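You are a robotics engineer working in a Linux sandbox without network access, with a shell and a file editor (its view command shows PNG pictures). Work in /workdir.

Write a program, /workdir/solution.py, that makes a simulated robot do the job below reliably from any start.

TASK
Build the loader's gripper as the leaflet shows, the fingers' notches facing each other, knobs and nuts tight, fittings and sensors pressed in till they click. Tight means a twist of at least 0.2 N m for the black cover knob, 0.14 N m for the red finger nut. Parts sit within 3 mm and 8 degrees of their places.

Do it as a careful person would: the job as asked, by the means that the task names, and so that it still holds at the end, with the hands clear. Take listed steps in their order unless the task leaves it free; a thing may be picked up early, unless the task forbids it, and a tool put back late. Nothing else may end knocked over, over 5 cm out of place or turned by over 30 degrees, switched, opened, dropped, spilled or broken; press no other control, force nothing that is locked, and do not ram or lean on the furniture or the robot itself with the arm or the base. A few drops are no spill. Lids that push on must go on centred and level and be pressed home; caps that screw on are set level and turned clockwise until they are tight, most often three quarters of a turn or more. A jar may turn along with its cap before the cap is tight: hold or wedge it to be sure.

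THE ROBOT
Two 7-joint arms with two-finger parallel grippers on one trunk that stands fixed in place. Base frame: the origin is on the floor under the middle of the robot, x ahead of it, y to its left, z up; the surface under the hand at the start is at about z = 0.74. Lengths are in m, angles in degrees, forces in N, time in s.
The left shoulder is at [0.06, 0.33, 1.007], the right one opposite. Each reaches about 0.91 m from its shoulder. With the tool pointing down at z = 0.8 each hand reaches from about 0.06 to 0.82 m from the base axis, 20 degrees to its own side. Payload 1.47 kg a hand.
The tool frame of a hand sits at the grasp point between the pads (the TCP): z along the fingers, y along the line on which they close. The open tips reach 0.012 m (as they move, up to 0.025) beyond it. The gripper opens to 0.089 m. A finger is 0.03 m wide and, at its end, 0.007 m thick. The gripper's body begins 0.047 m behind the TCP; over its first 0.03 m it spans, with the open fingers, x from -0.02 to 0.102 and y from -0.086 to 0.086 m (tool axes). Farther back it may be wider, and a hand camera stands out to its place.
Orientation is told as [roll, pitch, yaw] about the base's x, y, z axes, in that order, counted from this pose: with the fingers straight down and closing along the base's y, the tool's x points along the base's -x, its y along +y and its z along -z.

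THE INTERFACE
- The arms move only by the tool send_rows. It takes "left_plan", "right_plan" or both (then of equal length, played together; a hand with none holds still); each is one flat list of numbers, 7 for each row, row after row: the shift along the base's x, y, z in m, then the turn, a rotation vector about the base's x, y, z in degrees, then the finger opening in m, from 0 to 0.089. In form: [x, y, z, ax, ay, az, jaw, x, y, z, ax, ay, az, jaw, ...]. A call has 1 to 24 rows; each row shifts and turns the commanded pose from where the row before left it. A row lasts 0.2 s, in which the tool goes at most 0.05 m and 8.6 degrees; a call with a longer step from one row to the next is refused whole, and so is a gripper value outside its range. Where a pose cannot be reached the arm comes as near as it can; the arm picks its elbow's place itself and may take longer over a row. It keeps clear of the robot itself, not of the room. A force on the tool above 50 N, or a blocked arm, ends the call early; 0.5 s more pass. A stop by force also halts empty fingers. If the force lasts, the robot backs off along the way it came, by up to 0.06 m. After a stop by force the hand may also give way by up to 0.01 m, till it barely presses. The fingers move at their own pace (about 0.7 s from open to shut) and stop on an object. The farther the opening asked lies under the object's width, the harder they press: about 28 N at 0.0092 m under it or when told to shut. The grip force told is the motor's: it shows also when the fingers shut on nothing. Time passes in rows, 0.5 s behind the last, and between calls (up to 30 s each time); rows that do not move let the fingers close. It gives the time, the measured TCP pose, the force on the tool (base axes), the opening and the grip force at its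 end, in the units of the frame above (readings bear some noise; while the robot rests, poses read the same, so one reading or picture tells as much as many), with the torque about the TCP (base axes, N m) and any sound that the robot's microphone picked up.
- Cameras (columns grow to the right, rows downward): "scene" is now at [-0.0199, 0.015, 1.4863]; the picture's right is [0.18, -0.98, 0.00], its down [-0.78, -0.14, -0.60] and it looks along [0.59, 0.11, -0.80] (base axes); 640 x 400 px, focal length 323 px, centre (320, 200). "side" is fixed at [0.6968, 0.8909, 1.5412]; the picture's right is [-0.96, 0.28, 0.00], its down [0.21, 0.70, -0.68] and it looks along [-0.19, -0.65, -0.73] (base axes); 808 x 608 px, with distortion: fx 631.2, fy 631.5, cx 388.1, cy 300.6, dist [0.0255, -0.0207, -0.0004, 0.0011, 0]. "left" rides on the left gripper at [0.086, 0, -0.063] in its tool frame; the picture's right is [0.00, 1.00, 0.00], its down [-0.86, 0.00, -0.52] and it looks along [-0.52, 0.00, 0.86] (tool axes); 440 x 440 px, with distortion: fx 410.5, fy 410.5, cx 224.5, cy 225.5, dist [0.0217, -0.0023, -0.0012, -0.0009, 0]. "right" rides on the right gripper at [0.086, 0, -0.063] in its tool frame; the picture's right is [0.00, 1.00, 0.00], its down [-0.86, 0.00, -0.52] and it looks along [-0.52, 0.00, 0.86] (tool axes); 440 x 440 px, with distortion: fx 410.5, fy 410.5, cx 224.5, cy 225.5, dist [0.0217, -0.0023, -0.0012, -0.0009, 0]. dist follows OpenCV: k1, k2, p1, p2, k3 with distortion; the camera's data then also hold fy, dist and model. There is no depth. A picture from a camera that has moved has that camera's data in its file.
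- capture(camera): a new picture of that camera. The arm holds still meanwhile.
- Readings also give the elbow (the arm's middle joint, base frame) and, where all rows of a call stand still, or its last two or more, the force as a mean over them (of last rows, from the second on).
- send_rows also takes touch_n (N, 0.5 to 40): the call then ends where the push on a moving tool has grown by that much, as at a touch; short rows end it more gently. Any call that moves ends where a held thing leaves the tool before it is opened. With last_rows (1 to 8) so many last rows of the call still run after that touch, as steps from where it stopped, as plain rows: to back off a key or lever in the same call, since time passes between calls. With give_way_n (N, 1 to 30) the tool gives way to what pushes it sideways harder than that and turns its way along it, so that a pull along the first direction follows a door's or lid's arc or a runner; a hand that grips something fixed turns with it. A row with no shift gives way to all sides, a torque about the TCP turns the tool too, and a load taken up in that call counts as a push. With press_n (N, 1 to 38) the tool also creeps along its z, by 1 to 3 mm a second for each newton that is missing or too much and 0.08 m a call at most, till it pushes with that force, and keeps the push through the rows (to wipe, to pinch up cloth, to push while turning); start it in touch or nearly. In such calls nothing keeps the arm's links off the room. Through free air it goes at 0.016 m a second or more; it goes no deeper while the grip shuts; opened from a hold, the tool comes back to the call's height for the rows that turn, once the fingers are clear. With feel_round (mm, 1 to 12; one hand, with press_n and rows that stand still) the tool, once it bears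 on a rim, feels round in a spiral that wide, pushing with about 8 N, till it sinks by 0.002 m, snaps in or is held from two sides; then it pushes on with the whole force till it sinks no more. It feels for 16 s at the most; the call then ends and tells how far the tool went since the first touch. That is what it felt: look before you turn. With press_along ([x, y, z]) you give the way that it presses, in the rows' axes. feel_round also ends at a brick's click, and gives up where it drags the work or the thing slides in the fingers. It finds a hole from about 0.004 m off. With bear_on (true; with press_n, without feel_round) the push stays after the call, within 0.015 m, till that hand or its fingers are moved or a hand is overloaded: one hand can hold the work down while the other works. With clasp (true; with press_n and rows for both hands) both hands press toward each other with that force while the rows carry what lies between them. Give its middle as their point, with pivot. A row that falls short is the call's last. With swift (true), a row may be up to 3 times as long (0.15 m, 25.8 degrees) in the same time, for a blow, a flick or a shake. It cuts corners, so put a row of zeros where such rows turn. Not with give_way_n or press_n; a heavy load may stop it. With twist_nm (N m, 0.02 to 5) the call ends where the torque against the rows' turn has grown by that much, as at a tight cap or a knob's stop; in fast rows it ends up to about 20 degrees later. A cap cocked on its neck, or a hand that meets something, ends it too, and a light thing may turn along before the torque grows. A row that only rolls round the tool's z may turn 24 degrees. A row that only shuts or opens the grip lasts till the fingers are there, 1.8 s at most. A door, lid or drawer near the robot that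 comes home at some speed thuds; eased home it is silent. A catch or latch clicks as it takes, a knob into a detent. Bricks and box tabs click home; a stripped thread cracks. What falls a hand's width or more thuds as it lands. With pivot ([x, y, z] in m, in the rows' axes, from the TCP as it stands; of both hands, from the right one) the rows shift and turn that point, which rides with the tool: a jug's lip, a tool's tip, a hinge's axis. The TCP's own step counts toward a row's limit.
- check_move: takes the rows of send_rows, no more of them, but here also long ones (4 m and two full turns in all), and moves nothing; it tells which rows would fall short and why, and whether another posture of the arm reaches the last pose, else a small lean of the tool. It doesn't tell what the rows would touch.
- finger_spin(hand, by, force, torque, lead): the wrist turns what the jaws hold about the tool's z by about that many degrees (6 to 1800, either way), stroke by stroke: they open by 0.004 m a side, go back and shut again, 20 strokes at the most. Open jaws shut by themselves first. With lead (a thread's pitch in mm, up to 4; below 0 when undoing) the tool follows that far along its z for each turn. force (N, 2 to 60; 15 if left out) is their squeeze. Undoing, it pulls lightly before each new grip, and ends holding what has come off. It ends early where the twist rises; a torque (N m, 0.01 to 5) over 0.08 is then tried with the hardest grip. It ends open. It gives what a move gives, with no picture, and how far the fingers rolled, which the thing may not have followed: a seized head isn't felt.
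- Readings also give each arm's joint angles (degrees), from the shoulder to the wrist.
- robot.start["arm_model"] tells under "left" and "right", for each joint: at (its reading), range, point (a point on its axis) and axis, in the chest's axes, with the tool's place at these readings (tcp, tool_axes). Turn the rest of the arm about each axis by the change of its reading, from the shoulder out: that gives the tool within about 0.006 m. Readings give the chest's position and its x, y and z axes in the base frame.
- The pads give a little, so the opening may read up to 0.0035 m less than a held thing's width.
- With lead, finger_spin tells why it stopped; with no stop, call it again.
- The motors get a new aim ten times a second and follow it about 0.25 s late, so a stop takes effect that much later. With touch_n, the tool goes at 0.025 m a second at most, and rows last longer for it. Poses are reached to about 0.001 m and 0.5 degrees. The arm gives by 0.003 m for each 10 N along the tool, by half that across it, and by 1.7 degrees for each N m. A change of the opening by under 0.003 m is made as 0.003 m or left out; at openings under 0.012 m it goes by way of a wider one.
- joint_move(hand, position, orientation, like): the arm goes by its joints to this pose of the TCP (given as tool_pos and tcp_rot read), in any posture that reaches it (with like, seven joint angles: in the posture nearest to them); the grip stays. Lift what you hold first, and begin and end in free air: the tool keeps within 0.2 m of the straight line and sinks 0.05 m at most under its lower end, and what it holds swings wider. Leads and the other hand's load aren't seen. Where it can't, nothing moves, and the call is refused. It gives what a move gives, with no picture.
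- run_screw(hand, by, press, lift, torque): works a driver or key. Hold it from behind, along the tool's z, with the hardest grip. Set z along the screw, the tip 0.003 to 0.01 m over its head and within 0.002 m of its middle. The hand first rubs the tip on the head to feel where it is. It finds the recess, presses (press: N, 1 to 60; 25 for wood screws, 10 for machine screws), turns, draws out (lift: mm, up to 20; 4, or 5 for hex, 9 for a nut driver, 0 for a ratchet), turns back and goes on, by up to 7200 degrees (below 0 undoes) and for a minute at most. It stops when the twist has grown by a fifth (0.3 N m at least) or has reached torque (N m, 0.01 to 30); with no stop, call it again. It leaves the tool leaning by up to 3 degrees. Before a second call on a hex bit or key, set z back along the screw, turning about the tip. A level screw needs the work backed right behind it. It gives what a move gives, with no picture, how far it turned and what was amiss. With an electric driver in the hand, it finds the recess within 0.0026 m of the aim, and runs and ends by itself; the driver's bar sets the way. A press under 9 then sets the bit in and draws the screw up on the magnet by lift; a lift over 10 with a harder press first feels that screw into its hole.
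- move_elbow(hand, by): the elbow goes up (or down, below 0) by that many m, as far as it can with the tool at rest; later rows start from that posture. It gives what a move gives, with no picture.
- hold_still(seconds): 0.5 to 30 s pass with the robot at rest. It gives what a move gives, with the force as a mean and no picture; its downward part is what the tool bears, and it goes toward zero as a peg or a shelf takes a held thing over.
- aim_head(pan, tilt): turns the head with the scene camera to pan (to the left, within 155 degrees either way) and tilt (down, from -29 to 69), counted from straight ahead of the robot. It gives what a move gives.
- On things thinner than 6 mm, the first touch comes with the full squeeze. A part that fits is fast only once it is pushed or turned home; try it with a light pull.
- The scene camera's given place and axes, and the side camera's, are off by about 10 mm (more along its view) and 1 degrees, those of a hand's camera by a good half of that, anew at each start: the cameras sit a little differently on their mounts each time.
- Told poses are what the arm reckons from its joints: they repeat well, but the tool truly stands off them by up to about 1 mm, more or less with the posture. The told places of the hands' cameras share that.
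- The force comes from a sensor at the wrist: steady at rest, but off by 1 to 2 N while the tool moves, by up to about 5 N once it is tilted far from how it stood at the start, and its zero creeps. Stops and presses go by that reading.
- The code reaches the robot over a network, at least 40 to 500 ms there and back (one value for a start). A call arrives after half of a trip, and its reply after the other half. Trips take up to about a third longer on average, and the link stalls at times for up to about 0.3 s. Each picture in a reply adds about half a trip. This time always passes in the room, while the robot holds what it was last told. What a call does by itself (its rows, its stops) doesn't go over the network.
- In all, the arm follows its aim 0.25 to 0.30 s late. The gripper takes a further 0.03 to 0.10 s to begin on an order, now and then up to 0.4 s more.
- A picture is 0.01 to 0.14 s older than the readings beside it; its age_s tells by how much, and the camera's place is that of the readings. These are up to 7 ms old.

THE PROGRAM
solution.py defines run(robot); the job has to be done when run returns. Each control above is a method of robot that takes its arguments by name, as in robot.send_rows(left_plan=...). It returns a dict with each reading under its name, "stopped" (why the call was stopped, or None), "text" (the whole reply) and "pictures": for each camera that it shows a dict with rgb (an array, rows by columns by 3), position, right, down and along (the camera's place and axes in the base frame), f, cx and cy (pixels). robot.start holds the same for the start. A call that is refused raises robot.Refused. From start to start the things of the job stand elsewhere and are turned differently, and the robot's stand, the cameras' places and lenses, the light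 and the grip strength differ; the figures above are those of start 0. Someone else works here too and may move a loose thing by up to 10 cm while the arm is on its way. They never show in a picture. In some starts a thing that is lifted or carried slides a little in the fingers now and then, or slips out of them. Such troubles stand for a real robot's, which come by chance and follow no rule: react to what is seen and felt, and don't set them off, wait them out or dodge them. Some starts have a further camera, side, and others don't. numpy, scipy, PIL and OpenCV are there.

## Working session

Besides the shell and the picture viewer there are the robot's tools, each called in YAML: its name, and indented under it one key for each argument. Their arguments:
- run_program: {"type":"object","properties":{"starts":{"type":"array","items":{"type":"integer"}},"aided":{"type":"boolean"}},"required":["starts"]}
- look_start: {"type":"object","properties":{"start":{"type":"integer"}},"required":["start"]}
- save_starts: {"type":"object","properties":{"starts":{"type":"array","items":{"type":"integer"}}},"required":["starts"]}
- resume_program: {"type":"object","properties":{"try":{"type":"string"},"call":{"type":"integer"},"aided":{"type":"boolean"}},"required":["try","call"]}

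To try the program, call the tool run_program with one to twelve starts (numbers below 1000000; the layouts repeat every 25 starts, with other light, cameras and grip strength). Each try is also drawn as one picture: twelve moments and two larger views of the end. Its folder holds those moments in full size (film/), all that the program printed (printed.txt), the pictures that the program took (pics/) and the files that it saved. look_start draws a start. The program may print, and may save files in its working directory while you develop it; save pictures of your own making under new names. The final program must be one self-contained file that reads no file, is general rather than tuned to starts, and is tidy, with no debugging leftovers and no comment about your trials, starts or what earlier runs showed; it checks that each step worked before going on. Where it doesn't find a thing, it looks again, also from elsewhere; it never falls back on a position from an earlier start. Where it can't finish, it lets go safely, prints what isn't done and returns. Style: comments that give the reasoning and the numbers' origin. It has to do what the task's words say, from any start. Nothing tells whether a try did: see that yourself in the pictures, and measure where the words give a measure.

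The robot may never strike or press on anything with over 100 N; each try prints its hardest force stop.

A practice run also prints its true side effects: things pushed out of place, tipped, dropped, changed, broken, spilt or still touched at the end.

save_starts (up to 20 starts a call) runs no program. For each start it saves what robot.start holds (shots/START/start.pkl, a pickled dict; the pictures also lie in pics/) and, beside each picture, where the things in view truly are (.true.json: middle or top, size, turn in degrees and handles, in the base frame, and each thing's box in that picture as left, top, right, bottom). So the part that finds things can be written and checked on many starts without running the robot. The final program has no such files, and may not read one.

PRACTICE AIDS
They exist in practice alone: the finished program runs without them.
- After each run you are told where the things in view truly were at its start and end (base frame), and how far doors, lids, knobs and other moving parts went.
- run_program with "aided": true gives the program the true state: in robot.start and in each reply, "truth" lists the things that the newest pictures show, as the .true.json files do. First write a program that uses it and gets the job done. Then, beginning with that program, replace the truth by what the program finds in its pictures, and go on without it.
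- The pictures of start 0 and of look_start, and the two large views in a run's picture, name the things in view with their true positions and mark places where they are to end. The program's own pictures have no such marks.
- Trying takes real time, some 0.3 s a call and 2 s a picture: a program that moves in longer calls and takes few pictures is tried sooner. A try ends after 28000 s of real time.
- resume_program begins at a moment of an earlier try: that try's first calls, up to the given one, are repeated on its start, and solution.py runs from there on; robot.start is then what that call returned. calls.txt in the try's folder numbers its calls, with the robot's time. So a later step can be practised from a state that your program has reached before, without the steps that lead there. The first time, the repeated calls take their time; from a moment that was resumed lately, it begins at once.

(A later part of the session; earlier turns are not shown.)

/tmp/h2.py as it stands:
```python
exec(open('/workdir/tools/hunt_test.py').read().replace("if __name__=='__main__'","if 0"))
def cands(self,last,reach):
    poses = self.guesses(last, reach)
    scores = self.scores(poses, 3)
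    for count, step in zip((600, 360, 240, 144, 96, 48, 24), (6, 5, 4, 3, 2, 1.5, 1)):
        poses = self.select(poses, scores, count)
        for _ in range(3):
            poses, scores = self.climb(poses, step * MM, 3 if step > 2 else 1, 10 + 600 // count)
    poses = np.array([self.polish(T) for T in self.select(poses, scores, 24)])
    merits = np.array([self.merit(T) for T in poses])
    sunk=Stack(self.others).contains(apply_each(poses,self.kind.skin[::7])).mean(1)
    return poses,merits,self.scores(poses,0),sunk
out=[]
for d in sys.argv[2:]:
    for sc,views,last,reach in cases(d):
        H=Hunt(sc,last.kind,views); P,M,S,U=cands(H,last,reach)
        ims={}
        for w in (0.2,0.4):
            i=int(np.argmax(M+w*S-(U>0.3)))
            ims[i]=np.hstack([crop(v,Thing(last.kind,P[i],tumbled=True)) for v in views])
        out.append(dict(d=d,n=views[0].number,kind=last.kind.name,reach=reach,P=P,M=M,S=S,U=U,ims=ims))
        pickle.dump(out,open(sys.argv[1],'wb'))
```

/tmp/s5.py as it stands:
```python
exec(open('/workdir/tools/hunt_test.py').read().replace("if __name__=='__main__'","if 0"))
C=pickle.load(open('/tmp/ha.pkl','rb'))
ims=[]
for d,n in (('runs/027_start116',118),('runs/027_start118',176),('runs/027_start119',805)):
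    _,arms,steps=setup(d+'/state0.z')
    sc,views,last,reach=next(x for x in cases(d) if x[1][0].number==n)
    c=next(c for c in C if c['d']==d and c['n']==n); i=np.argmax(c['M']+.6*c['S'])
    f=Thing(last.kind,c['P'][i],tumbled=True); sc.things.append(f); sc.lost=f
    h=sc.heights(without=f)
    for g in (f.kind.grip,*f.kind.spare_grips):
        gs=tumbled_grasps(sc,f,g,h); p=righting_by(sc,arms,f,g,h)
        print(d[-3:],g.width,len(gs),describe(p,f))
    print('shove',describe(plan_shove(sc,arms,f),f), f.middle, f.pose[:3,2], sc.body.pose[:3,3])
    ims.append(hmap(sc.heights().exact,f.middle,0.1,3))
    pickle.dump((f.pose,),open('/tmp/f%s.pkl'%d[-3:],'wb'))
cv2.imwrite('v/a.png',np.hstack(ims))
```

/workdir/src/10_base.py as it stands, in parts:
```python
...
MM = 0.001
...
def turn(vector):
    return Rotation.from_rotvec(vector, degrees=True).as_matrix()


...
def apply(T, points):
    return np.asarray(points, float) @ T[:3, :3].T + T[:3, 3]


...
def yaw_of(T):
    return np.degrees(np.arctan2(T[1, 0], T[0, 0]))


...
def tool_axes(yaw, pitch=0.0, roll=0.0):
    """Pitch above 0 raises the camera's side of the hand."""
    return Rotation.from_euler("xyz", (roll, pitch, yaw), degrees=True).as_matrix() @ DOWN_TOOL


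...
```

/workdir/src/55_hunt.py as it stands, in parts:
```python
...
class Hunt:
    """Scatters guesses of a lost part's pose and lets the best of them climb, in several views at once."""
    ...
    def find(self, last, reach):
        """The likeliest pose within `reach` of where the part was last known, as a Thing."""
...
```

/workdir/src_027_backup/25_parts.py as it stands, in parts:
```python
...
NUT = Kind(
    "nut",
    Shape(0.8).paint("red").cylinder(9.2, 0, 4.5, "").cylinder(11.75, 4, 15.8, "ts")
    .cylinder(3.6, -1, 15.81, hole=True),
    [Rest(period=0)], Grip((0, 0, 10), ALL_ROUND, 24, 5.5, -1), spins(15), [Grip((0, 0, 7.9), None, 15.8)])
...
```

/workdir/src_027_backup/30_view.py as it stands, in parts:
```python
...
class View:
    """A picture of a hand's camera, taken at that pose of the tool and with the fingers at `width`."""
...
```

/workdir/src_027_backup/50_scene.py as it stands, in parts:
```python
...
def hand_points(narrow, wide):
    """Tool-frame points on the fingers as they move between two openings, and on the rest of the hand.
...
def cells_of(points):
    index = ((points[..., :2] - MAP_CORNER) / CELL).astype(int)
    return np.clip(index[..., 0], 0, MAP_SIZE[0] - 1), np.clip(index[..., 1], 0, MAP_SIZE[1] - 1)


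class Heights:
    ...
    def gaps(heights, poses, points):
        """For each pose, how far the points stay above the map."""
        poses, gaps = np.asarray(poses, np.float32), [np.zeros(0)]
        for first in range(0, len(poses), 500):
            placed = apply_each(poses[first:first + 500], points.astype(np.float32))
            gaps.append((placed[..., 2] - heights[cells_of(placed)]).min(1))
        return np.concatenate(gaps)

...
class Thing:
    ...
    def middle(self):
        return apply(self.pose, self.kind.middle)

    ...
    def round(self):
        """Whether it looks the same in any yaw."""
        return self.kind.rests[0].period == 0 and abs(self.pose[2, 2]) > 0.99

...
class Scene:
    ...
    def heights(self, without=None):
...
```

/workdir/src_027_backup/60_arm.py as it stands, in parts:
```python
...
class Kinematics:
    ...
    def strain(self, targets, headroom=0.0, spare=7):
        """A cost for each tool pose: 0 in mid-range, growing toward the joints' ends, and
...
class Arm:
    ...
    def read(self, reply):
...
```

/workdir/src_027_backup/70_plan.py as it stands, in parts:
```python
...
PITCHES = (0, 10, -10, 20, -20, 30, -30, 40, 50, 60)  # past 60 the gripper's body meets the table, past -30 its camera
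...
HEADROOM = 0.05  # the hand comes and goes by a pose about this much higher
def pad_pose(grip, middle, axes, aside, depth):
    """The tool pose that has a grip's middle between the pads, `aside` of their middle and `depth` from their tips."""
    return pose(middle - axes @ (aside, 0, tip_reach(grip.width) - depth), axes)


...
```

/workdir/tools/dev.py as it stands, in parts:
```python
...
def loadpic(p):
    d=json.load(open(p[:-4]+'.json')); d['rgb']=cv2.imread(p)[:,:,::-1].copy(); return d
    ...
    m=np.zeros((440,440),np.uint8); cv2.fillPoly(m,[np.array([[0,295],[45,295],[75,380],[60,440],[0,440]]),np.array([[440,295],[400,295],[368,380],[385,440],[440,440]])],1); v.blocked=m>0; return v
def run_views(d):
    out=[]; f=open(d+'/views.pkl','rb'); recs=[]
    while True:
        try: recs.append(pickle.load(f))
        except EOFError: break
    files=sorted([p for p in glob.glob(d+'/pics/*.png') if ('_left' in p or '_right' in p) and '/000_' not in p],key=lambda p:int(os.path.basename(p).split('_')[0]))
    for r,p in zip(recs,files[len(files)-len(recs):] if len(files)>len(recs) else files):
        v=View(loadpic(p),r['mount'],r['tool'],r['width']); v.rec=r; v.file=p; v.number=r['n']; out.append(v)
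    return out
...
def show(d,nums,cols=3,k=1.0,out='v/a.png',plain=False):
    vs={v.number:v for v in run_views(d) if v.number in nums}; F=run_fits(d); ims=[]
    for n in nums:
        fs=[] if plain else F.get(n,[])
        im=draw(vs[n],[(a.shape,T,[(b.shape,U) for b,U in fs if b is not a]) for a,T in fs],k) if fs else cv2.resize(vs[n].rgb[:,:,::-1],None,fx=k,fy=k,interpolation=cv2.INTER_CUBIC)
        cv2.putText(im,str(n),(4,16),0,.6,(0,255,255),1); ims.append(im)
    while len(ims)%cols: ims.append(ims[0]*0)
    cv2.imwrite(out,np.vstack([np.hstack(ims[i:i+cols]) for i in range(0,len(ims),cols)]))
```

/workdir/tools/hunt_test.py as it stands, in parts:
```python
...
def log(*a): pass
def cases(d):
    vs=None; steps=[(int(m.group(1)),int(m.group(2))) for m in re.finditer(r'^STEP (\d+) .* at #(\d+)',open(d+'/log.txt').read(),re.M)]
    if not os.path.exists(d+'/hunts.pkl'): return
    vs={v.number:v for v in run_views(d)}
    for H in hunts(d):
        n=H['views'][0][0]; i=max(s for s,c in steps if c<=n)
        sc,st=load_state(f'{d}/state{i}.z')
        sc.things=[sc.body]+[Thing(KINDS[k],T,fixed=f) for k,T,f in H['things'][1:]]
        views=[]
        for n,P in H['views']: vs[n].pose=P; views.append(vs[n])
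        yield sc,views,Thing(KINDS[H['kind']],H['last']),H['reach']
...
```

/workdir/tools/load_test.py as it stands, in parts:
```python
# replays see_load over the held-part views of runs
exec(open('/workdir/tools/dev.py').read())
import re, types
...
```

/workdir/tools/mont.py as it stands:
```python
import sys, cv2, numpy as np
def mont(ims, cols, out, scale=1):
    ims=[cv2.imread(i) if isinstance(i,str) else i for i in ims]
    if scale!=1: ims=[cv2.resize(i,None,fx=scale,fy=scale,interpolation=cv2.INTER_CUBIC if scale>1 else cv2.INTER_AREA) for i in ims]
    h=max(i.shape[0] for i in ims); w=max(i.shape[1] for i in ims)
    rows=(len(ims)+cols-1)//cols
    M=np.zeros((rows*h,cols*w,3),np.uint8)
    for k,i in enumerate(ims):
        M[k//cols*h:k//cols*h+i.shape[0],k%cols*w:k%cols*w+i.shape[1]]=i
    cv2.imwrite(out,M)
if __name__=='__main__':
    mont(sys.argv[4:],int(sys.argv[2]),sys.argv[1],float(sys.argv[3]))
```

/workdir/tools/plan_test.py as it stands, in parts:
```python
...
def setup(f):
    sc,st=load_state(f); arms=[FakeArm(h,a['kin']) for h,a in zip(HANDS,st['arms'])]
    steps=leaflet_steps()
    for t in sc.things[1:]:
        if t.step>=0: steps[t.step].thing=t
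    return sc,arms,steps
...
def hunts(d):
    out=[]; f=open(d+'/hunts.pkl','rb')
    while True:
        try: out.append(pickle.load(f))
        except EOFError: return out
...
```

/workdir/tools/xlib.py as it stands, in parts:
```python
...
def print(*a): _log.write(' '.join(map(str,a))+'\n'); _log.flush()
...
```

```bash
cd /workdir && python3 - <<'E'
s=open('tools/dev.py').read()
s=s.replace("def run_views(d):","def run_views(d,nums=None):").replace("        v=View(loadpic(p),r['mount']","        if nums is not None and r['n'] not in nums: continue\n        v=View(loadpic(p),r['mount']").replace("vs={v.number:v for v in run_views(d) if v.number in nums}","vs={v.number:v for v in run_views(d,nums)}")
open('tools/dev.py','w').write(s)
s=open('tools/hunt_test.py').read()
s=s.replace("def cases(d):","def cases(d,only=None):").replace("    vs={v.number:v for v in run_views(d)}\n    for H in hunts(d):\n","    for H in hunts(d):\n        if only and H['views'][0][0] not in only: continue\n        vs={v.number:v for v in run_views(d,[n for n,_ in H['views']])}\n")
open('tools/hunt_test.py','w').write(s)
E
sed -i 's/next(x for x in cases(d) if x\[1\]\[0\].number==n)/next(cases(d,[n]))/' /tmp/s5.py
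export OMP_NUM_THREADS=1 OPENBLAS_NUM_THREADS=1; timeout 300 python3 /tmp/s5.py
```

```text
116 0.014 12 left final=False shove=False cost=17.6 tilt=22 yaw=1 open=26 tool=[475. 131. 773.] goal=[430.  70. 762.] tipped=91 endtilt=30
116 0.0453 0 NONE
116 0.0272 12 left final=False shove=False cost=20.0 tilt=24 yaw=177 open=39 tool=[521. 135. 780.] goal=[430.  70. 764.] tipped=91 endtilt=40
116 0.0115 0 NONE
116 0.011300000000000001 72 left final=False shove=False cost=16.8 tilt=30 yaw=-81 open=23 tool=[488. 168. 784.] goal=[430.  70. 755.] tipped=90 endtilt=0
shove left final=False shove=True cost=0.1 tilt=0 yaw=-30 open=0 tool=[527. 185. 793.] goal=[458. 107. 742.] tipped=118 endtilt=0 [0.488 0.159 0.742] [-0.857 -0.206 -0.473] [0.621 0.1   0.74 ]
118 0.014 14 left final=False shove=False cost=16.8 tilt=23 yaw=-9 open=26 tool=[477. -47. 772.] goal=[430.   0. 763.] tipped=90 endtilt=30
118 0.0453 0 NONE
118 0.0272 15 left final=False shove=False cost=19.3 tilt=23 yaw=-9 open=39 tool=[524. -50. 783.] goal=[430.   0. 763.] tipped=90 endtilt=30
118 0.0115 0 NONE
118 0.011300000000000001 73 left final=False shove=False cost=17.0 tilt=34 yaw=-96 open=23 tool=[499.  -9. 783.] goal=[430.   0. 760.] tipped=90 endtilt=0
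shove right final=False shove=True cost=1.1 tilt=0 yaw=60 open=0 tool=[516. -63. 813.] goal=[462.  -2. 742.] tipped=117 endtilt=0 [ 0.496 -0.022  0.742] [-0.886 -0.05  -0.461] [ 0.62  -0.049  0.74 ]
119 0.024 0 NONE
119 0.0158 0 NONE
shove NONE [ 0.815 -0.05   0.753] [ 0.763 -0.1   -0.639] [ 0.62 -0.05  0.74]
```

```bash
cd /workdir && grep -E "STEP|HUNT|relocate|TROUBLE|SLIP|INJECT|strays|VIA" runs/027_start110/log.txt | cut -c1-170 | awk '/STEP 10/,/STEP 12/' | head -120
```

```text
STEP 10 left nut at #1101 call 1100 real 1722
STEP 11 right nut at #1185 call 1184 real 1924
INJECT nut 32 39 [ 639.1004 -159.2173  828.4921]
TROUBLE the nut slipped out of the fingers 
SLIP nut [ 0.6402 -0.1585  0.8515] [ 0.608 -0.521  0.74 ]
  HUNT nut 0.14 merit 0.701 [ 796.0319 -214.5878  750.5482] from [ 639.3004 -158.4173  829.3921] tipped 60.42 [1212, 1216, 1218] [0.6749 0.7813 0.746 ]
  HUNT nut 0.025 merit 0.5931 [ 794.5498 -214.8356  749.1125] from [ 796.0319 -214.5878  750.5482] tipped 56.02 [1222, 1225, 1231] [0.5783 0.63   0.6508]
  relocate right shove 4.125 40 40 [ 0.7945 -0.2148  0.7491] [ 0.7685 -0.1183  0.7491] 56.02
  HUNT nut 0.025 merit 0.4138 [ 791.9989 -206.0694  759.012 ] from [ 768.4649 -118.9563  749.1125] tipped 11.51 [1246, 1251, 1259] [0.4587 0.0637 0.5548]
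  HUNT nut 0.14 merit 0.6897 [ 795.594  -213.9837  750.9442] from [ 768.4649 -118.9563  749.1125] tipped 56.77 [1265, 1268, 1270] [0.7613 0.6546 0.7505]
  HUNT nut 0.025 merit 0.6061 [ 795.1561 -215.0694  748.3651] from [ 795.594  -213.9837  750.9442] tipped 56.64 [1275, 1278, 1284] [0.5477 0.6589 0.6939]
  relocate right shove 12.23 40 40 [ 0.7952 -0.2151  0.7484] [ 0.7691 -0.1185  0.7484] 56.64
  HUNT nut 0.025 merit 0.3645 [ 821.6931 -156.5893  752.5304] from [ 769.0051 -119.9913  748.3651] tipped 102.3 [1299, 1304, 1313] [0.5742 0.2495 0.3236]
  HUNT nut 0.14 merit 0.6844 [ 795.6701 -213.3125  750.9203] from [ 769.0051 -119.9913  748.3651] tipped 56.29 [1319, 1322, 1324] [0.7468 0.6369 0.7643]
  HUNT nut 0.025 merit 0.5839 [ 794.5152 -214.3185  749.5884] from [ 795.6701 -213.3125  750.9203] tipped 55.74 [1328, 1331, 1337] [0.56   0.6305 0.6381]
  relocate right shove 20.13 40 40 [ 0.7945 -0.2143  0.7496] [ 0.7685 -0.1178  0.7496] 55.74
TROUBLE the nut could not be laid the right way up 
  HUNT nut 0.025 merit 0.4011 [825.5605 -88.2759 752.8093] from [ 768.6902 -117.7565  749.5884] tipped 102.4 [1355, 1360, 1369] [0.6235 0.2936 0.3464]
  HUNT nut 0.14 merit 0.6837 [ 795.7852 -213.4035  750.6842] from [ 768.6902 -117.7565  749.5884] tipped 56.33 [1375, 1378, 1380] [0.7334 0.6378 0.7752]
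  HUNT nut 0.025 merit 0.5795 [ 794.8475 -214.2581  749.2307] from [ 795.7852 -213.4035  750.6842] tipped 55.71 [1384, 1387, 1393] [0.5345 0.6389 0.6409]
  relocate right shove 28.13 40 40 [ 0.7948 -0.2143  0.7492] [ 0.7688 -0.1177  0.7492] 55.71
  HUNT nut 0.025 merit 0.4539 [ 775.6937 -195.9416  747.5896] from [ 769.5793 -118.4158  749.2307] tipped 75.01 [1408, 1413, 1422] [0.4483 0.4955 0.4871]
  HUNT nut 0.14 merit 0.6789 [ 795.6826 -213.4481  750.876 ] from [ 769.5793 -118.4158  749.2307] tipped 56.72 [1428, 1431, 1433] [0.7471 0.6386 0.745 ]
  HUNT nut 0.025 merit 0.5958 [ 795.0857 -214.3352  748.679 ] from [ 795.6826 -213.4481  750.876 ] tipped 56.42 [1438, 1441, 1447] [0.5102 0.6515 0.7052]
  relocate right shove 36.23 40 40 [ 0.7951 -0.2143  0.7487] [ 0.769  -0.1178  0.7487] 56.42
  HUNT nut 0.025 merit 0.424 [ 791.32   -204.1786  759.3956] from [ 769.2035 -118.3541  748.679 ] tipped 10.32 [1462, 1467, 1475] [0.5471 0.2277 0.4667]
  HUNT nut 0.14 merit 0.6499 [ 792.7885 -209.893   751.2875] from [ 769.2035 -118.3541  748.679 ] tipped 56.3 [1481, 1484, 1486] [0.7342 0.6218 0.6837]
TROUBLE the nut could not be laid the right way up 
  HUNT nut 0.025 merit 0.6127 [ 791.8864 -210.4746  749.128 ] from [ 792.7885 -209.893   751.2875] tipped 56.08 [1503, 1506, 1512] [0.5752 0.6703 0.6724]
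  relocate right shove 44.02 40 40 [ 0.7919 -0.2105  0.7491] [ 0.7658 -0.1139  0.7491] 56.08
  HUNT nut 0.025 merit 0.4084 [ 824.6628 -145.4823  746.0317] from [ 766.2489 -114.5962  749.128 ] tipped 72.05 [1537, 1539, 1544] [0.4071 0.3535 0.5238]
  HUNT nut 0.14 merit 0.7482 [ 793.4661 -209.8336  750.7666] from [ 766.2489 -114.5962  749.128 ] tipped 51.5 [1549, 1552, 1558] [0.7813 0.7245 0.8517]
  HUNT nut 0.025 merit 0.5995 [ 791.6803 -210.5738  749.2915] from [ 793.4661 -209.8336  750.7666] tipped 56.12 [1570, 1573, 1579] [0.5849 0.6488 0.6432]
  relocate right shove 52.02 40 40 [ 0.7917 -0.2106  0.7493] [ 0.7656 -0.114   0.7493] 56.12
  HUNT nut 0.025 merit 0.4247 [ 826.3564 -120.1721  745.5913] from [ 765.6925 -114.9519  749.2915] tipped 71.87 [1605, 1607, 1612] [0.4013 0.3774 0.5482]
  HUNT nut 0.14 merit 0.75 [ 793.3311 -209.6103  751.0486] from [ 765.6925 -114.9519  749.2915] tipped 51.39 [1617, 1620, 1626] [0.7699 0.7302 0.8631]
  HUNT nut 0.025 merit 0.6057 [ 791.8937 -210.641   748.8915] from [ 793.3311 -209.6103  751.0486] tipped 56.03 [1638, 1641, 1647] [0.5566 0.6522 0.6888]
  relocate right shove 60.12 40 40 [ 0.7919 -0.2106  0.7489] [ 0.7659 -0.1141  0.7489] 56.03
  HUNT nut 0.025 merit 0.3771 [ 790.7331 -199.3497  763.663 ] from [ 766.001  -115.3728  748.8915] tipped 17.94 [1672, 1674, 1679] [0.4289 0.359  0.3978]
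TROUBLE the nut could not be laid the right way up 
  HUNT nut 0.14 merit 0.7419 [ 793.2372 -209.5974  750.9938] from [ 766.001  -115.3728  748.8915] tipped 50.91 [1686, 1689, 1695] [0.7657 0.7226 0.8495]
  HUNT nut 0.025 merit 0.5971 [ 791.9585 -210.5872  749.1007] from [ 793.2372 -209.5974  750.9938] tipped 56 [1707, 1710, 1716] [0.5789 0.6453 0.6452]
  relocate right shove 68.02 40 40 [ 0.792  -0.2106  0.7491] [ 0.7659 -0.114   0.7491] 56
  HUNT nut 0.025 merit 0.4817 [ 775.4416 -189.9818  759.3285] from [ 764.8599 -114.8724  749.1007] tipped 97.83 [1742, 1744, 1749] [0.5879 0.4779 0.4716]
  HUNT nut 0.14 merit 0.7427 [ 793.307  -209.7228  750.8014] from [ 764.8599 -114.8724  749.1007] tipped 51.2 [1754, 1757, 1763] [0.7853 0.7022 0.854 ]
  HUNT nut 0.025 merit 0.6034 [ 791.8218 -210.4036  748.6208] from [ 793.307  -209.7228  750.8014] tipped 56.38 [1775, 1778, 1784] [0.5943 0.6669 0.6265]
  relocate right shove 76.12 40 40 [ 0.7918 -0.2104  0.7486] [ 0.7658 -0.1139  0.7486] 56.38
  HUNT nut 0.025 merit 0.3984 [ 821.5282 -147.1115  756.5425] from [ 766.1751 -114.3669  748.6208] tipped 103.6 [1809, 1811, 1816] [0.628  0.3451 0.2814]
  HUNT nut 0.14 merit 0.7468 [ 793.2345 -209.6769  750.9536] from [ 766.1751 -114.3669  748.6208] tipped 51.05 [1821, 1824, 1830] [0.7736 0.7344 0.8451]
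  HUNT nut 0.025 merit 0.6105 [ 791.836  -210.5837  748.9977] from [ 793.2345 -209.6769  750.9536] tipped 56.54 [1842, 1845, 1851] [0.6155 0.632  0.6657]
  relocate right shove 84.02 40 40 [ 0.7918 -0.2106  0.749 ] [ 0.7658 -0.114   0.749 ] 56.54
TROUBLE the nut could not be laid the right way up 
  HUNT nut 0.025 merit 0.4993 [ 792.4541 -202.874   756.2368] from [ 765.9066 -115.3369  748.9977] tipped 7.037 [1881, 1883, 1888] [0.5187 0.4239 0.6248]
  HUNT nut 0.14 merit 0.7514 [ 793.3312 -209.6644  751.0524] from [ 765.9066 -115.3369  748.9977] tipped 51.02 [1893, 1896, 1902] [0.7683 0.733  0.867 ]
  HUNT nut 0.025 merit 0.6077 [ 791.7714 -210.4702  749.416 ] from [ 793.3312 -209.6644  751.0524] tipped 56.43 [1914, 1917, 1923] [0.6075 0.6496 0.6458]
  relocate right shove 92.02 40 40 [ 0.7918 -0.2105  0.7494] [ 0.7657 -0.1139  0.7494] 56.43
  HUNT nut 0.025 merit 0.4293 [ 790.982  -199.3434  761.7865] from [ 766.2675 -115.2785  749.416 ] tipped 47.33 [1948, 1950, 1955] [0.258  0.4489 0.6962]
  HUNT nut 0.14 merit 0.7389 [ 793.424  -209.6021  750.9408] from [ 766.2675 -115.2785  749.416 ] tipped 51.08 [1960, 1963, 1969] [0.7663 0.7131 0.8503]
  HUNT nut 0.025 merit 0.592 [ 791.6927 -210.5983  749.8026] from [ 793.424  -209.6021  750.9408] tipped 55.9 [1981, 1984, 1990] [0.5645 0.6601 0.6278]
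  relocate right shove 99.23 40 40 [ 0.7917 -0.2106  0.7498] [ 0.7657 -0.114   0.7498] 55.9
  HUNT nut 0.025 merit 0.7082 [ 797.99   -182.9714  748.1925] from [ 765.9102 -115.3751  749.8026] tipped 179.4 [2015, 2017, 2022] [0.7448 0.7378 0.711 ]
  relocate right  22.62 10.02 60 [ 0.798  -0.183   0.7482] [0.45   0.     0.7535] 110.2
TROUBLE the nut slipped out of the fingers 
SLIP nut [ 0.7886 -0.185   0.827 ] [ 0.4443 -0.0048  0.7562]
  HUNT nut 0.14 merit 0.7096 [ 798.4983 -155.1795  751.8256] from [ 798.0404 -184.7929  803.5929] tipped 60.02 [2052, 2055, 2059] [0.7337 0.7767 0.7214]
  HUNT nut 0.025 merit 0.6405 [ 797.5587 -155.7234  749.3735] from [ 798.4983 -155.1795  751.8256] tipped 58.72 [2064, 2068, 2075] [0.6552 0.7179 0.6382]
  relocate right  3.58 11.06 50 [ 0.7976 -0.1557  0.7494] [0.45  0.    0.748] 1.401
TROUBLE a finger met something on its way down 
  HUNT nut 0.025 merit 0.6515 [ 797.5956 -155.393   750.0803] from [ 801.1629 -156.8058  749.3735] tipped 58.92 [2092, 2096, 2103] [0.5963 0.6957 0.7591]
  relocate right  4.003 20.1 30 [ 0.7976 -0.1554  0.7501] [0.45   0.     0.7491] 8.896
  HUNT nut 0.025 merit 0.7798 [450.178    1.9    748.7998] from [450.1548   0.0067 747.1972] tipped 0.7255 [2138, 2141, 2143] [0.8357 0.8107 0.8281]
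STEP 12 left fitting at #2227 call 2226 real 3583
```

View /workdir/v/a.png

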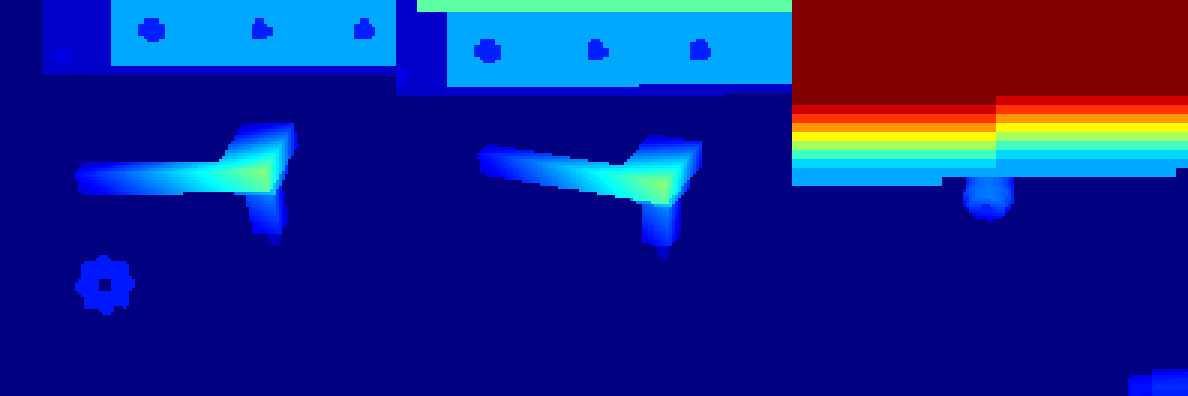

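```bash
cd /workdir && export OMP_NUM_THREADS=1 OPENBLAS_NUM_THREADS=1
(timeout 3000 python3 /tmp/h2.py /tmp/hb.pkl runs/027_start110 runs/020_start{51,65,71,73,74} runs/027_start11{1,3,4,5} runs/025_start{100,104,108,82,98,99} runs/021_start{78,82,90,98} runs/020_start{50,54} > /tmp/hb.log 2>&1 &)
cat > /tmp/s6.py <<'E'
exec(open('/workdir/tools/hunt_test.py').read().replace("if __name__=='__main__'","if 0"))
d='runs/027_start119'
_,arms,steps=setup(d+'/state0.z')
sc,views,last,reach=next(cases(d,[815]))
f=Hunt(sc,last.kind,views).find(last,reach); sc.things.append(f); sc.lost=f; h=sc.heights(without=f); T=f.pose; grip=NUT.grip
print(f.middle,T[:3,2],f.merit)
xs=np.arange(0.80,0.87,0.003); print(np.c_[xs,h.exact[cells_of(np.c_[xs,np.full(len(xs),f.middle[1])])]].T)
for line in np.r_[grip.lines,-grip.lines]:
    x,y,z=T[:3,:3]@line; roll=np.degrees(np.arcsin(z))
    if abs(roll)>12: continue
    sq=turn((0,0,np.degrees(np.arctan2(-x,y))))@turn((roll,0,0))
    for pitch in PITCHES:
        axes=sq@tool_axes(0,pitch); o=[]
        for aside in (-10,-5,0,5,10):
            t=pad_pose(grip,apply(T,grip.middle),axes,aside*MM,2*MM); fi,re_=hand_points(grip.width,grip.width+.006)
            o.append('%5.1f/%5.1f'%(h.gaps(h.tight,[t],fi)[0]*1000,h.gaps(h.loose,[t],re_)[0]*1000))
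        print(round(yaw_of(sq)),round(roll),pitch,*o,[a.kinematics.strain([t],HEADROOM) for a in arms])
show('runs/027_start110',[1222,1225,1231,1246,1251,1259],plain=True,out='v/a.png')
E
timeout 200 python3 /tmp/s6.py; grep -n -A22 "relocate right shove 4.125" runs/027_start110/log.txt | cut -c1-200
```

```text
[ 0.815 -0.049  0.753] [ 0.782 -0.107 -0.614] 0.6728059193552441
[[0.8   0.803 0.806 0.809 0.812 0.815 0.818 0.821 0.824 0.827 0.83  0.833 0.836 0.839 0.842 0.845 0.848 0.851 0.854 0.857 0.86  0.863 0.866 0.869]
 [0.74  0.74  0.74  0.74  0.74  0.74  0.74  0.74  0.74  0.77  0.775 0.775 0.785 0.794 0.794 0.804 0.814 0.814 0.824 0.834 0.834 0.844 0.854 0.854]]
-6 -2 0 -21.1/-19.7 -25.8/-29.6 -35.7/-39.5 -45.6/-49.4 -55.5/-59.3 [array([inf]), array([inf])]
-6 -2 10 -22.0/-59.1 -27.6/-79.8 -38.4/-90.6 -49.1/-101.3 -59.9/-112.1 [array([inf]), array([inf])]
-6 -2 -10 -20.6/ 26.5 -23.9/ 17.5 -33.0/  8.4 -42.0/ -0.6 -51.0/ -9.6 [array([inf]), array([inf])]
-6 -2 20 -22.9/-111.3 -29.3/-122.9 -40.9/-134.5 -52.5/-146.1 -64.1/-157.7 [array([inf]), array([inf])]
-6 -2 -20 -20.1/ 43.4 -22.1/ 35.9 -30.3/ 32.9 -38.5/ 24.7 -46.7/ 16.5 [array([inf]), array([inf])]
-6 -2 30 -29.0/-162.6 -41.4/-175.0 -53.8/-183.7 -66.2/-191.6 -78.4/-203.9 [array([inf]), array([inf])]
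-6 -2 -30 -19.7/ -5.7 -20.6/  6.2 -27.7/ 15.9 -35.1/ 26.2 -42.5/ 28.7 [array([inf]), array([0.591])]
-6 -2 40 -47.3/-209.9 -60.4/-215.5 -73.5/-219.0 -84.2/-229.7 -97.3/-235.4 [array([inf]), array([inf])]
-6 -2 50 -71.8/-240.2 -77.6/-244.1 -91.4/-248.7 -103.1/-252.5 -116.7/-264.1 [array([inf]), array([inf])]
-6 -2 60 -89.8/-261.6 -95.7/-265.9 -108.3/-270.2 -114.3/-281.2 -126.9/-285.5 [array([inf]), array([inf])]
-16 10 0 -21.1/  2.2 -31.0/ -7.7 -41.7/-17.6 -51.6/-27.5 -61.5/-37.4 [array([inf]), array([inf])]
-16 10 10 -22.0/-46.9 -32.8/-57.7 -43.5/-68.5 -55.0/-79.2 -65.8/-90.0 [array([inf]), array([inf])]
-16 10 -10 -20.1/ 33.6 -29.2/ 24.5 -39.0/ 13.2 -48.0/  4.2 -57.1/ -4.9 [array([inf]), array([inf])]
-16 10 20 -20.1/-89.0 -31.2/-100.6 -42.8/-112.2 -54.4/-123.8 -67.0/-135.3 [array([inf]), array([inf])]
-16 10 -20 -19.1/ 40.7 -27.4/ 42.4 -35.6/ 35.5 -43.8/ 27.3 -52.0/ 19.0 [array([inf]), array([1.34])]
-16 10 30 -27.5/-139.0 -39.9/-151.4 -52.3/-163.7 -64.6/-176.1 -75.2/-186.3 [array([inf]), array([inf])]
-16 10 -30 -18.6/ -8.8 -18.8/  3.3 -25.6/  5.7 -33.0/ 23.7 -40.0/ 26.2 [array([inf]), array([0.214])]
-16 10 40 -50.2/-191.5 -61.6/-200.4 -74.0/-207.9 -81.9/-216.7 -95.0/-224.3 [array([inf]), array([inf])]
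-16 10 50 -67.5/-228.7 -80.5/-234.6 -92.8/-240.5 -105.8/-248.4 -112.3/-254.3 [array([inf]), array([inf])]
-16 10 60 -85.0/-255.8 -98.1/-262.4 -111.1/-268.8 -117.1/-275.1 -130.1/-279.4 [array([inf]), array([inf])]
174 2 0 -55.5/-200.9 -45.6/-193.1 -35.7/-173.3 -25.8/-163.4 -21.1/-153.5 [array([inf]), array([inf])]
174 2 10 -51.0/-143.8 -42.0/-134.7 -33.0/-125.7 -23.9/-116.7 -20.6/-107.6 [array([inf]), array([inf])]
174 2 -10 -59.9/-222.9 -49.1/-222.0 -38.4/-221.2 -27.6/-212.5 -22.0/-201.7 [array([inf]), array([inf])]
174 2 20 -46.7/-87.5 -38.5/-79.3 -30.3/-71.1 -22.1/-62.9 -20.1/-54.7 [array([inf]), array([inf])]
174 2 -20 -64.1/-246.6 -52.5/-244.9 -40.9/-243.2 -29.3/-241.5 -22.9/-239.8 [array([inf]), array([inf])]
174 2 30 -42.5/-34.7 -35.1/-27.3 -27.7/-19.9 -20.6/-12.5 -19.7/ -5.1 [array([inf]), array([0.074])]
174 2 -30 -78.4/-271.3 -66.2/-268.8 -53.8/-266.3 -41.4/-263.8 -29.0/-261.3 [array([inf]), array([inf])]
174 2 40 -31.0/ 34.0 -24.3/ 30.8 -25.2/ 37.5 -20.4/ 38.9 -19.2/ 33.0 [array([0.068]), array([0.095])]
174 2 50 -25.4/ 18.0 -20.4/ 12.7 -19.0/  8.1 -20.2/  4.3 -18.7/  0.1 [array([0.087]), array([0.417])]
174 2 60 -18.9/-17.0 -20.2/-21.3 -18.6/-26.0 -19.9/-30.3 -18.3/-39.8 [array([0.66]), array([1.304])]
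164 -10 0 -61.5/-173.2 -51.6/-163.3 -41.7/-153.4 -31.0/-143.5 -21.1/-133.6 [array([inf]), array([inf])]
164 -10 10 -57.1/-122.4 -48.0/-113.3 -39.0/-104.3 -29.2/-95.2 -20.1/-86.2 [array([inf]), array([inf])]
164 -10 -10 -65.8/-222.4 -55.0/-213.8 -43.5/-201.3 -32.8/-190.5 -22.0/-179.8 [array([inf]), array([inf])]
164 -10 20 -52.0/-66.3 -43.8/-58.1 -35.6/-49.9 -27.4/-41.7 -19.1/-33.5 [array([inf]), array([0.071])]
164 -10 -20 -67.0/-249.3 -54.4/-245.9 -42.8/-240.7 -31.2/-231.2 -20.1/-219.6 [array([inf]), array([inf])]
164 -10 30 -40.0/ -5.6 -33.0/  1.8 -25.6/  9.3 -18.8/ 16.7 -18.6/ 16.0 [array([inf]), array([0.09])]
164 -10 -30 -75.2/-273.6 -64.6/-271.2 -52.3/-267.0 -39.9/-262.7 -27.5/-252.5 [array([inf]), array([inf])]
164 -10 40 -35.0/ 38.5 -28.9/ 35.3 -23.0/ 27.5 -20.3/ 24.4 -19.1/ 21.2 [array([0.053]), array([0.114])]
164 -10 50 -23.7/  6.8 -21.1/  3.0 -22.3/ -0.8 -20.9/ -4.5 -22.0/-11.5 [array([0.1]), array([0.487])]
164 -10 60 -20.2/-18.5 -24.5/-26.6 -25.8/-30.8 -24.2/-35.1 -25.5/-39.3 [array([0.458]), array([1.415])]
1746:  relocate right shove 4.125 40 40 [ 0.7945 -0.2148  0.7491] [ 0.7685 -0.1183  0.7491] 56.02
1747-    #1232 t=2168.4 r 1  [ 742.8 -122.1  859. ] [-0.1, 59.9, 119.9] e [0.1 0.1 0.1] F [-1.2  0.2  0. ] Mz 0.11 w 0 [ 43  65 -21  54 -43  73 110]
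1748-    #1233 t=2169.7 r joints [ 39.  62. -18.  58. -39.  66.  98.] [ 747.3 -136.2  827.9] [11.9, 49.6, 136.0] e [ 0.  -0.4 -0.1] F [-0.2 -0.2  0. ] Mz 0.02 w 0 [ 38  62 -16  58 -40  66  98]
1749-    #1234 t=2171.2 r joints [ 30.  54. -11.  67. -29.  56.  71.] [ 750.9 -149.1  828.6] [14.4, 31.2, 153.1] e [0.  0.3 0.6] F [-0.7 -0.2  0.3] Mz 0.05 w 0 [ 31  54 -12  67 -29  55  71]
1750-    #1235 t=2172.7 r joints [ 19.  47.  -3.  77. -18.  41.  43.] [ 758.2 -157.4  827.7] [4.7, 21.3, 167.7] e [ 0.  -0.1 -0.3] F [-0.8 -0.2  0.1] Mz 0.02 w 0 [ 19  47  -3  76 -18  41  43]
1751-    #1236 t=2174.2 r joints [ 8. 44.  5. 88. -7. 21. 13.] [ 775.2 -182.4  828.1] [-4.2, 27.2, -177.6] e [-0.   0.4  0.1] F [-1.2 -0.2  0.2] Mz -0.01 w 0 [ 8 44  4 87 -6 21 12]
1752-    #1237 t=2175.8 r joints [ -2.  44.  11.  97.   3.   0. -15.] [ 786.7 -234.8  828. ] [-0.1, 40.0, -164.8] e [-0.5 -0.5  0. ] F [-1.4 -0.1  0.4] Mz -0.03 w 0 [ -2  44  11  97   2   0 -15]
1753-    #1238 t=2176.9 r 2  [ 786.9 -234.1  813.1] [-0.1, 40.1, -164.9] e [-0.3  0.2  0.2] F [-1.  -0.3  0.4] Mz 0.02 w 0 [ -2  46  11  96   2  -1 -15]
1754-    #1239 t=2180.3 r 13 {'touch_n': 5} [ 787.3 -234.4  788.7] [-0.1, 40.1, -164.9] e [-0.2  0.1  0.8] F [-1.3 -0.3  0.1] Mz -0.01 w 0 [ -2  49  11  96   2  -3 -15]
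1755-    #1240 t=2185.1 r 20 {'touch_n': 12} [ 761.1 -138.4  788.2] [-0.1, 40.1, -164.8] e [-0.3 -0.5  0.3] F [-1.3 -0.4  0. ] Mz 0.01 w 0 [16 48  0 98  7 -5 -6]
1756-    #1241 t=2186.0 r 1  [ 762.8 -141.6  788.6] [-0.1, 40.1, -164.9] e [0.3 0.2 0.7] F [-1.4  0.   0.2] Mz -0.04 w 0 [15 48  1 98  7 -5 -7]
1757-    #1242 t=2187.6 r 3  [ 761.9 -142.1  827.5] [-0.1, 40.0, -164.8] e [-0.6 -0.3 -0.4] F [-1.4 -0.4  0.1] Mz 0 w 0 [16 42  0 99  7 -1 -6]
1758-    #1243 t=2189.6 r 1  [ 762.2 -142.1  828.1] [-0.1, 40.1, -164.9] e [-0.3 -0.3  0.2] F [-1.3 -0.3  0.1] Mz -0.01 w 0.0888 [16 42  0 99  7 -2 -6]
1759-    #1244 t=2190.7 r joints [ 17.  39.  -1. 100.   1.   7.   0.] [ 740.7 -131.   828.7] [-0.3, 34.1, -165.1] e [-0.1  0.2  0.3] F [-0.9 -0.3  0.3] Mz 0.02 w 0.0888 [ 18  39  -2 100   2   6   0]
1760-    #1245 t=2191.8 r joints [ 18.  36.  -1. 101.  -1.  12.   3.] [ 728.7 -129.5  845.8] [-0.2, 31.3, -165.0] e [-0.2  0.   0.2] F [-1.5  0.1  0. ] Mz -0.04 w 0.0888 [ 18  36  -1 101  -1  12   3]
1761-    #1246 pic right
1762-    #1247 t=2193.9 r joints [ 11.  38.   5. 100.   9.  15. -17.] [ 723.7 -149.4  817.7] [-1.4, 27.5, -157.9] e [-0.2  0.6 -0.4] F [-1.1 -0.4  0.2] Mz 0 w 0.0888 [ 11  38   4 100   9  15 -17]
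1763-    #1248 t=2196.4 r joints [ -4.  38.  17. 100.  32.  24. -58.] [ 710.6 -173.9  816.6] [-9.4, 30.5, -144.1] e [-0.1 -0.  -1.5] F [-1.  -0.3  0.2] Mz -0.05 w 0.0888 [ -5  38  17  99  31  24 -58]
1764-    #1249 t=2198.0 r joints [-16.  41.  27.  99.  49.  27. -90.] [ 711.2 -180.4  817.7] [-11.4, 42.8, -134.7] e [-0.  -0.7 -0.4] F [-1.3 -0.2  0.3] Mz -0.11 w 0.0888 [-17  42  28  99  47  27 -89]
1765-    #1250 t=2200.5 r joints [ -28.   50.   38.   97.   67.   29. -126.] [ 727.3 -190.4  813. ] [-0.3, 59.9, -120.4] e [ 0.1  0.  -0.6] F [-1.7 -0.4  0.2] Mz -0.16 w 0.0888 [ -28   50   38   97   
1766-    #1251 pic right
1767-    #1252 t=2202.6 r joints [ -21.   47.   33.   96.   56.   32. -103.] [ 712.2 -158.9  816.1] [-17.5, 52.1, -134.1] e [ 0.1 -0.6 -0.2] F [-1.5 -0.2  0.1] Mz -0.15 w 0.0888 [ -22   47   33   96  
1768-    #1253 t=2203.9 r joints [-18.  43.  30.  96.  49.  36. -88.] [ 700.7 -141.5  838.8] [-23.3, 45.8, -139.0] e [-0.8  0.  -0. ] F [-1.5 -0.3  0.1] Mz -0.14 w 0.0888 [-17  42  29  96  50  36 -88]
```

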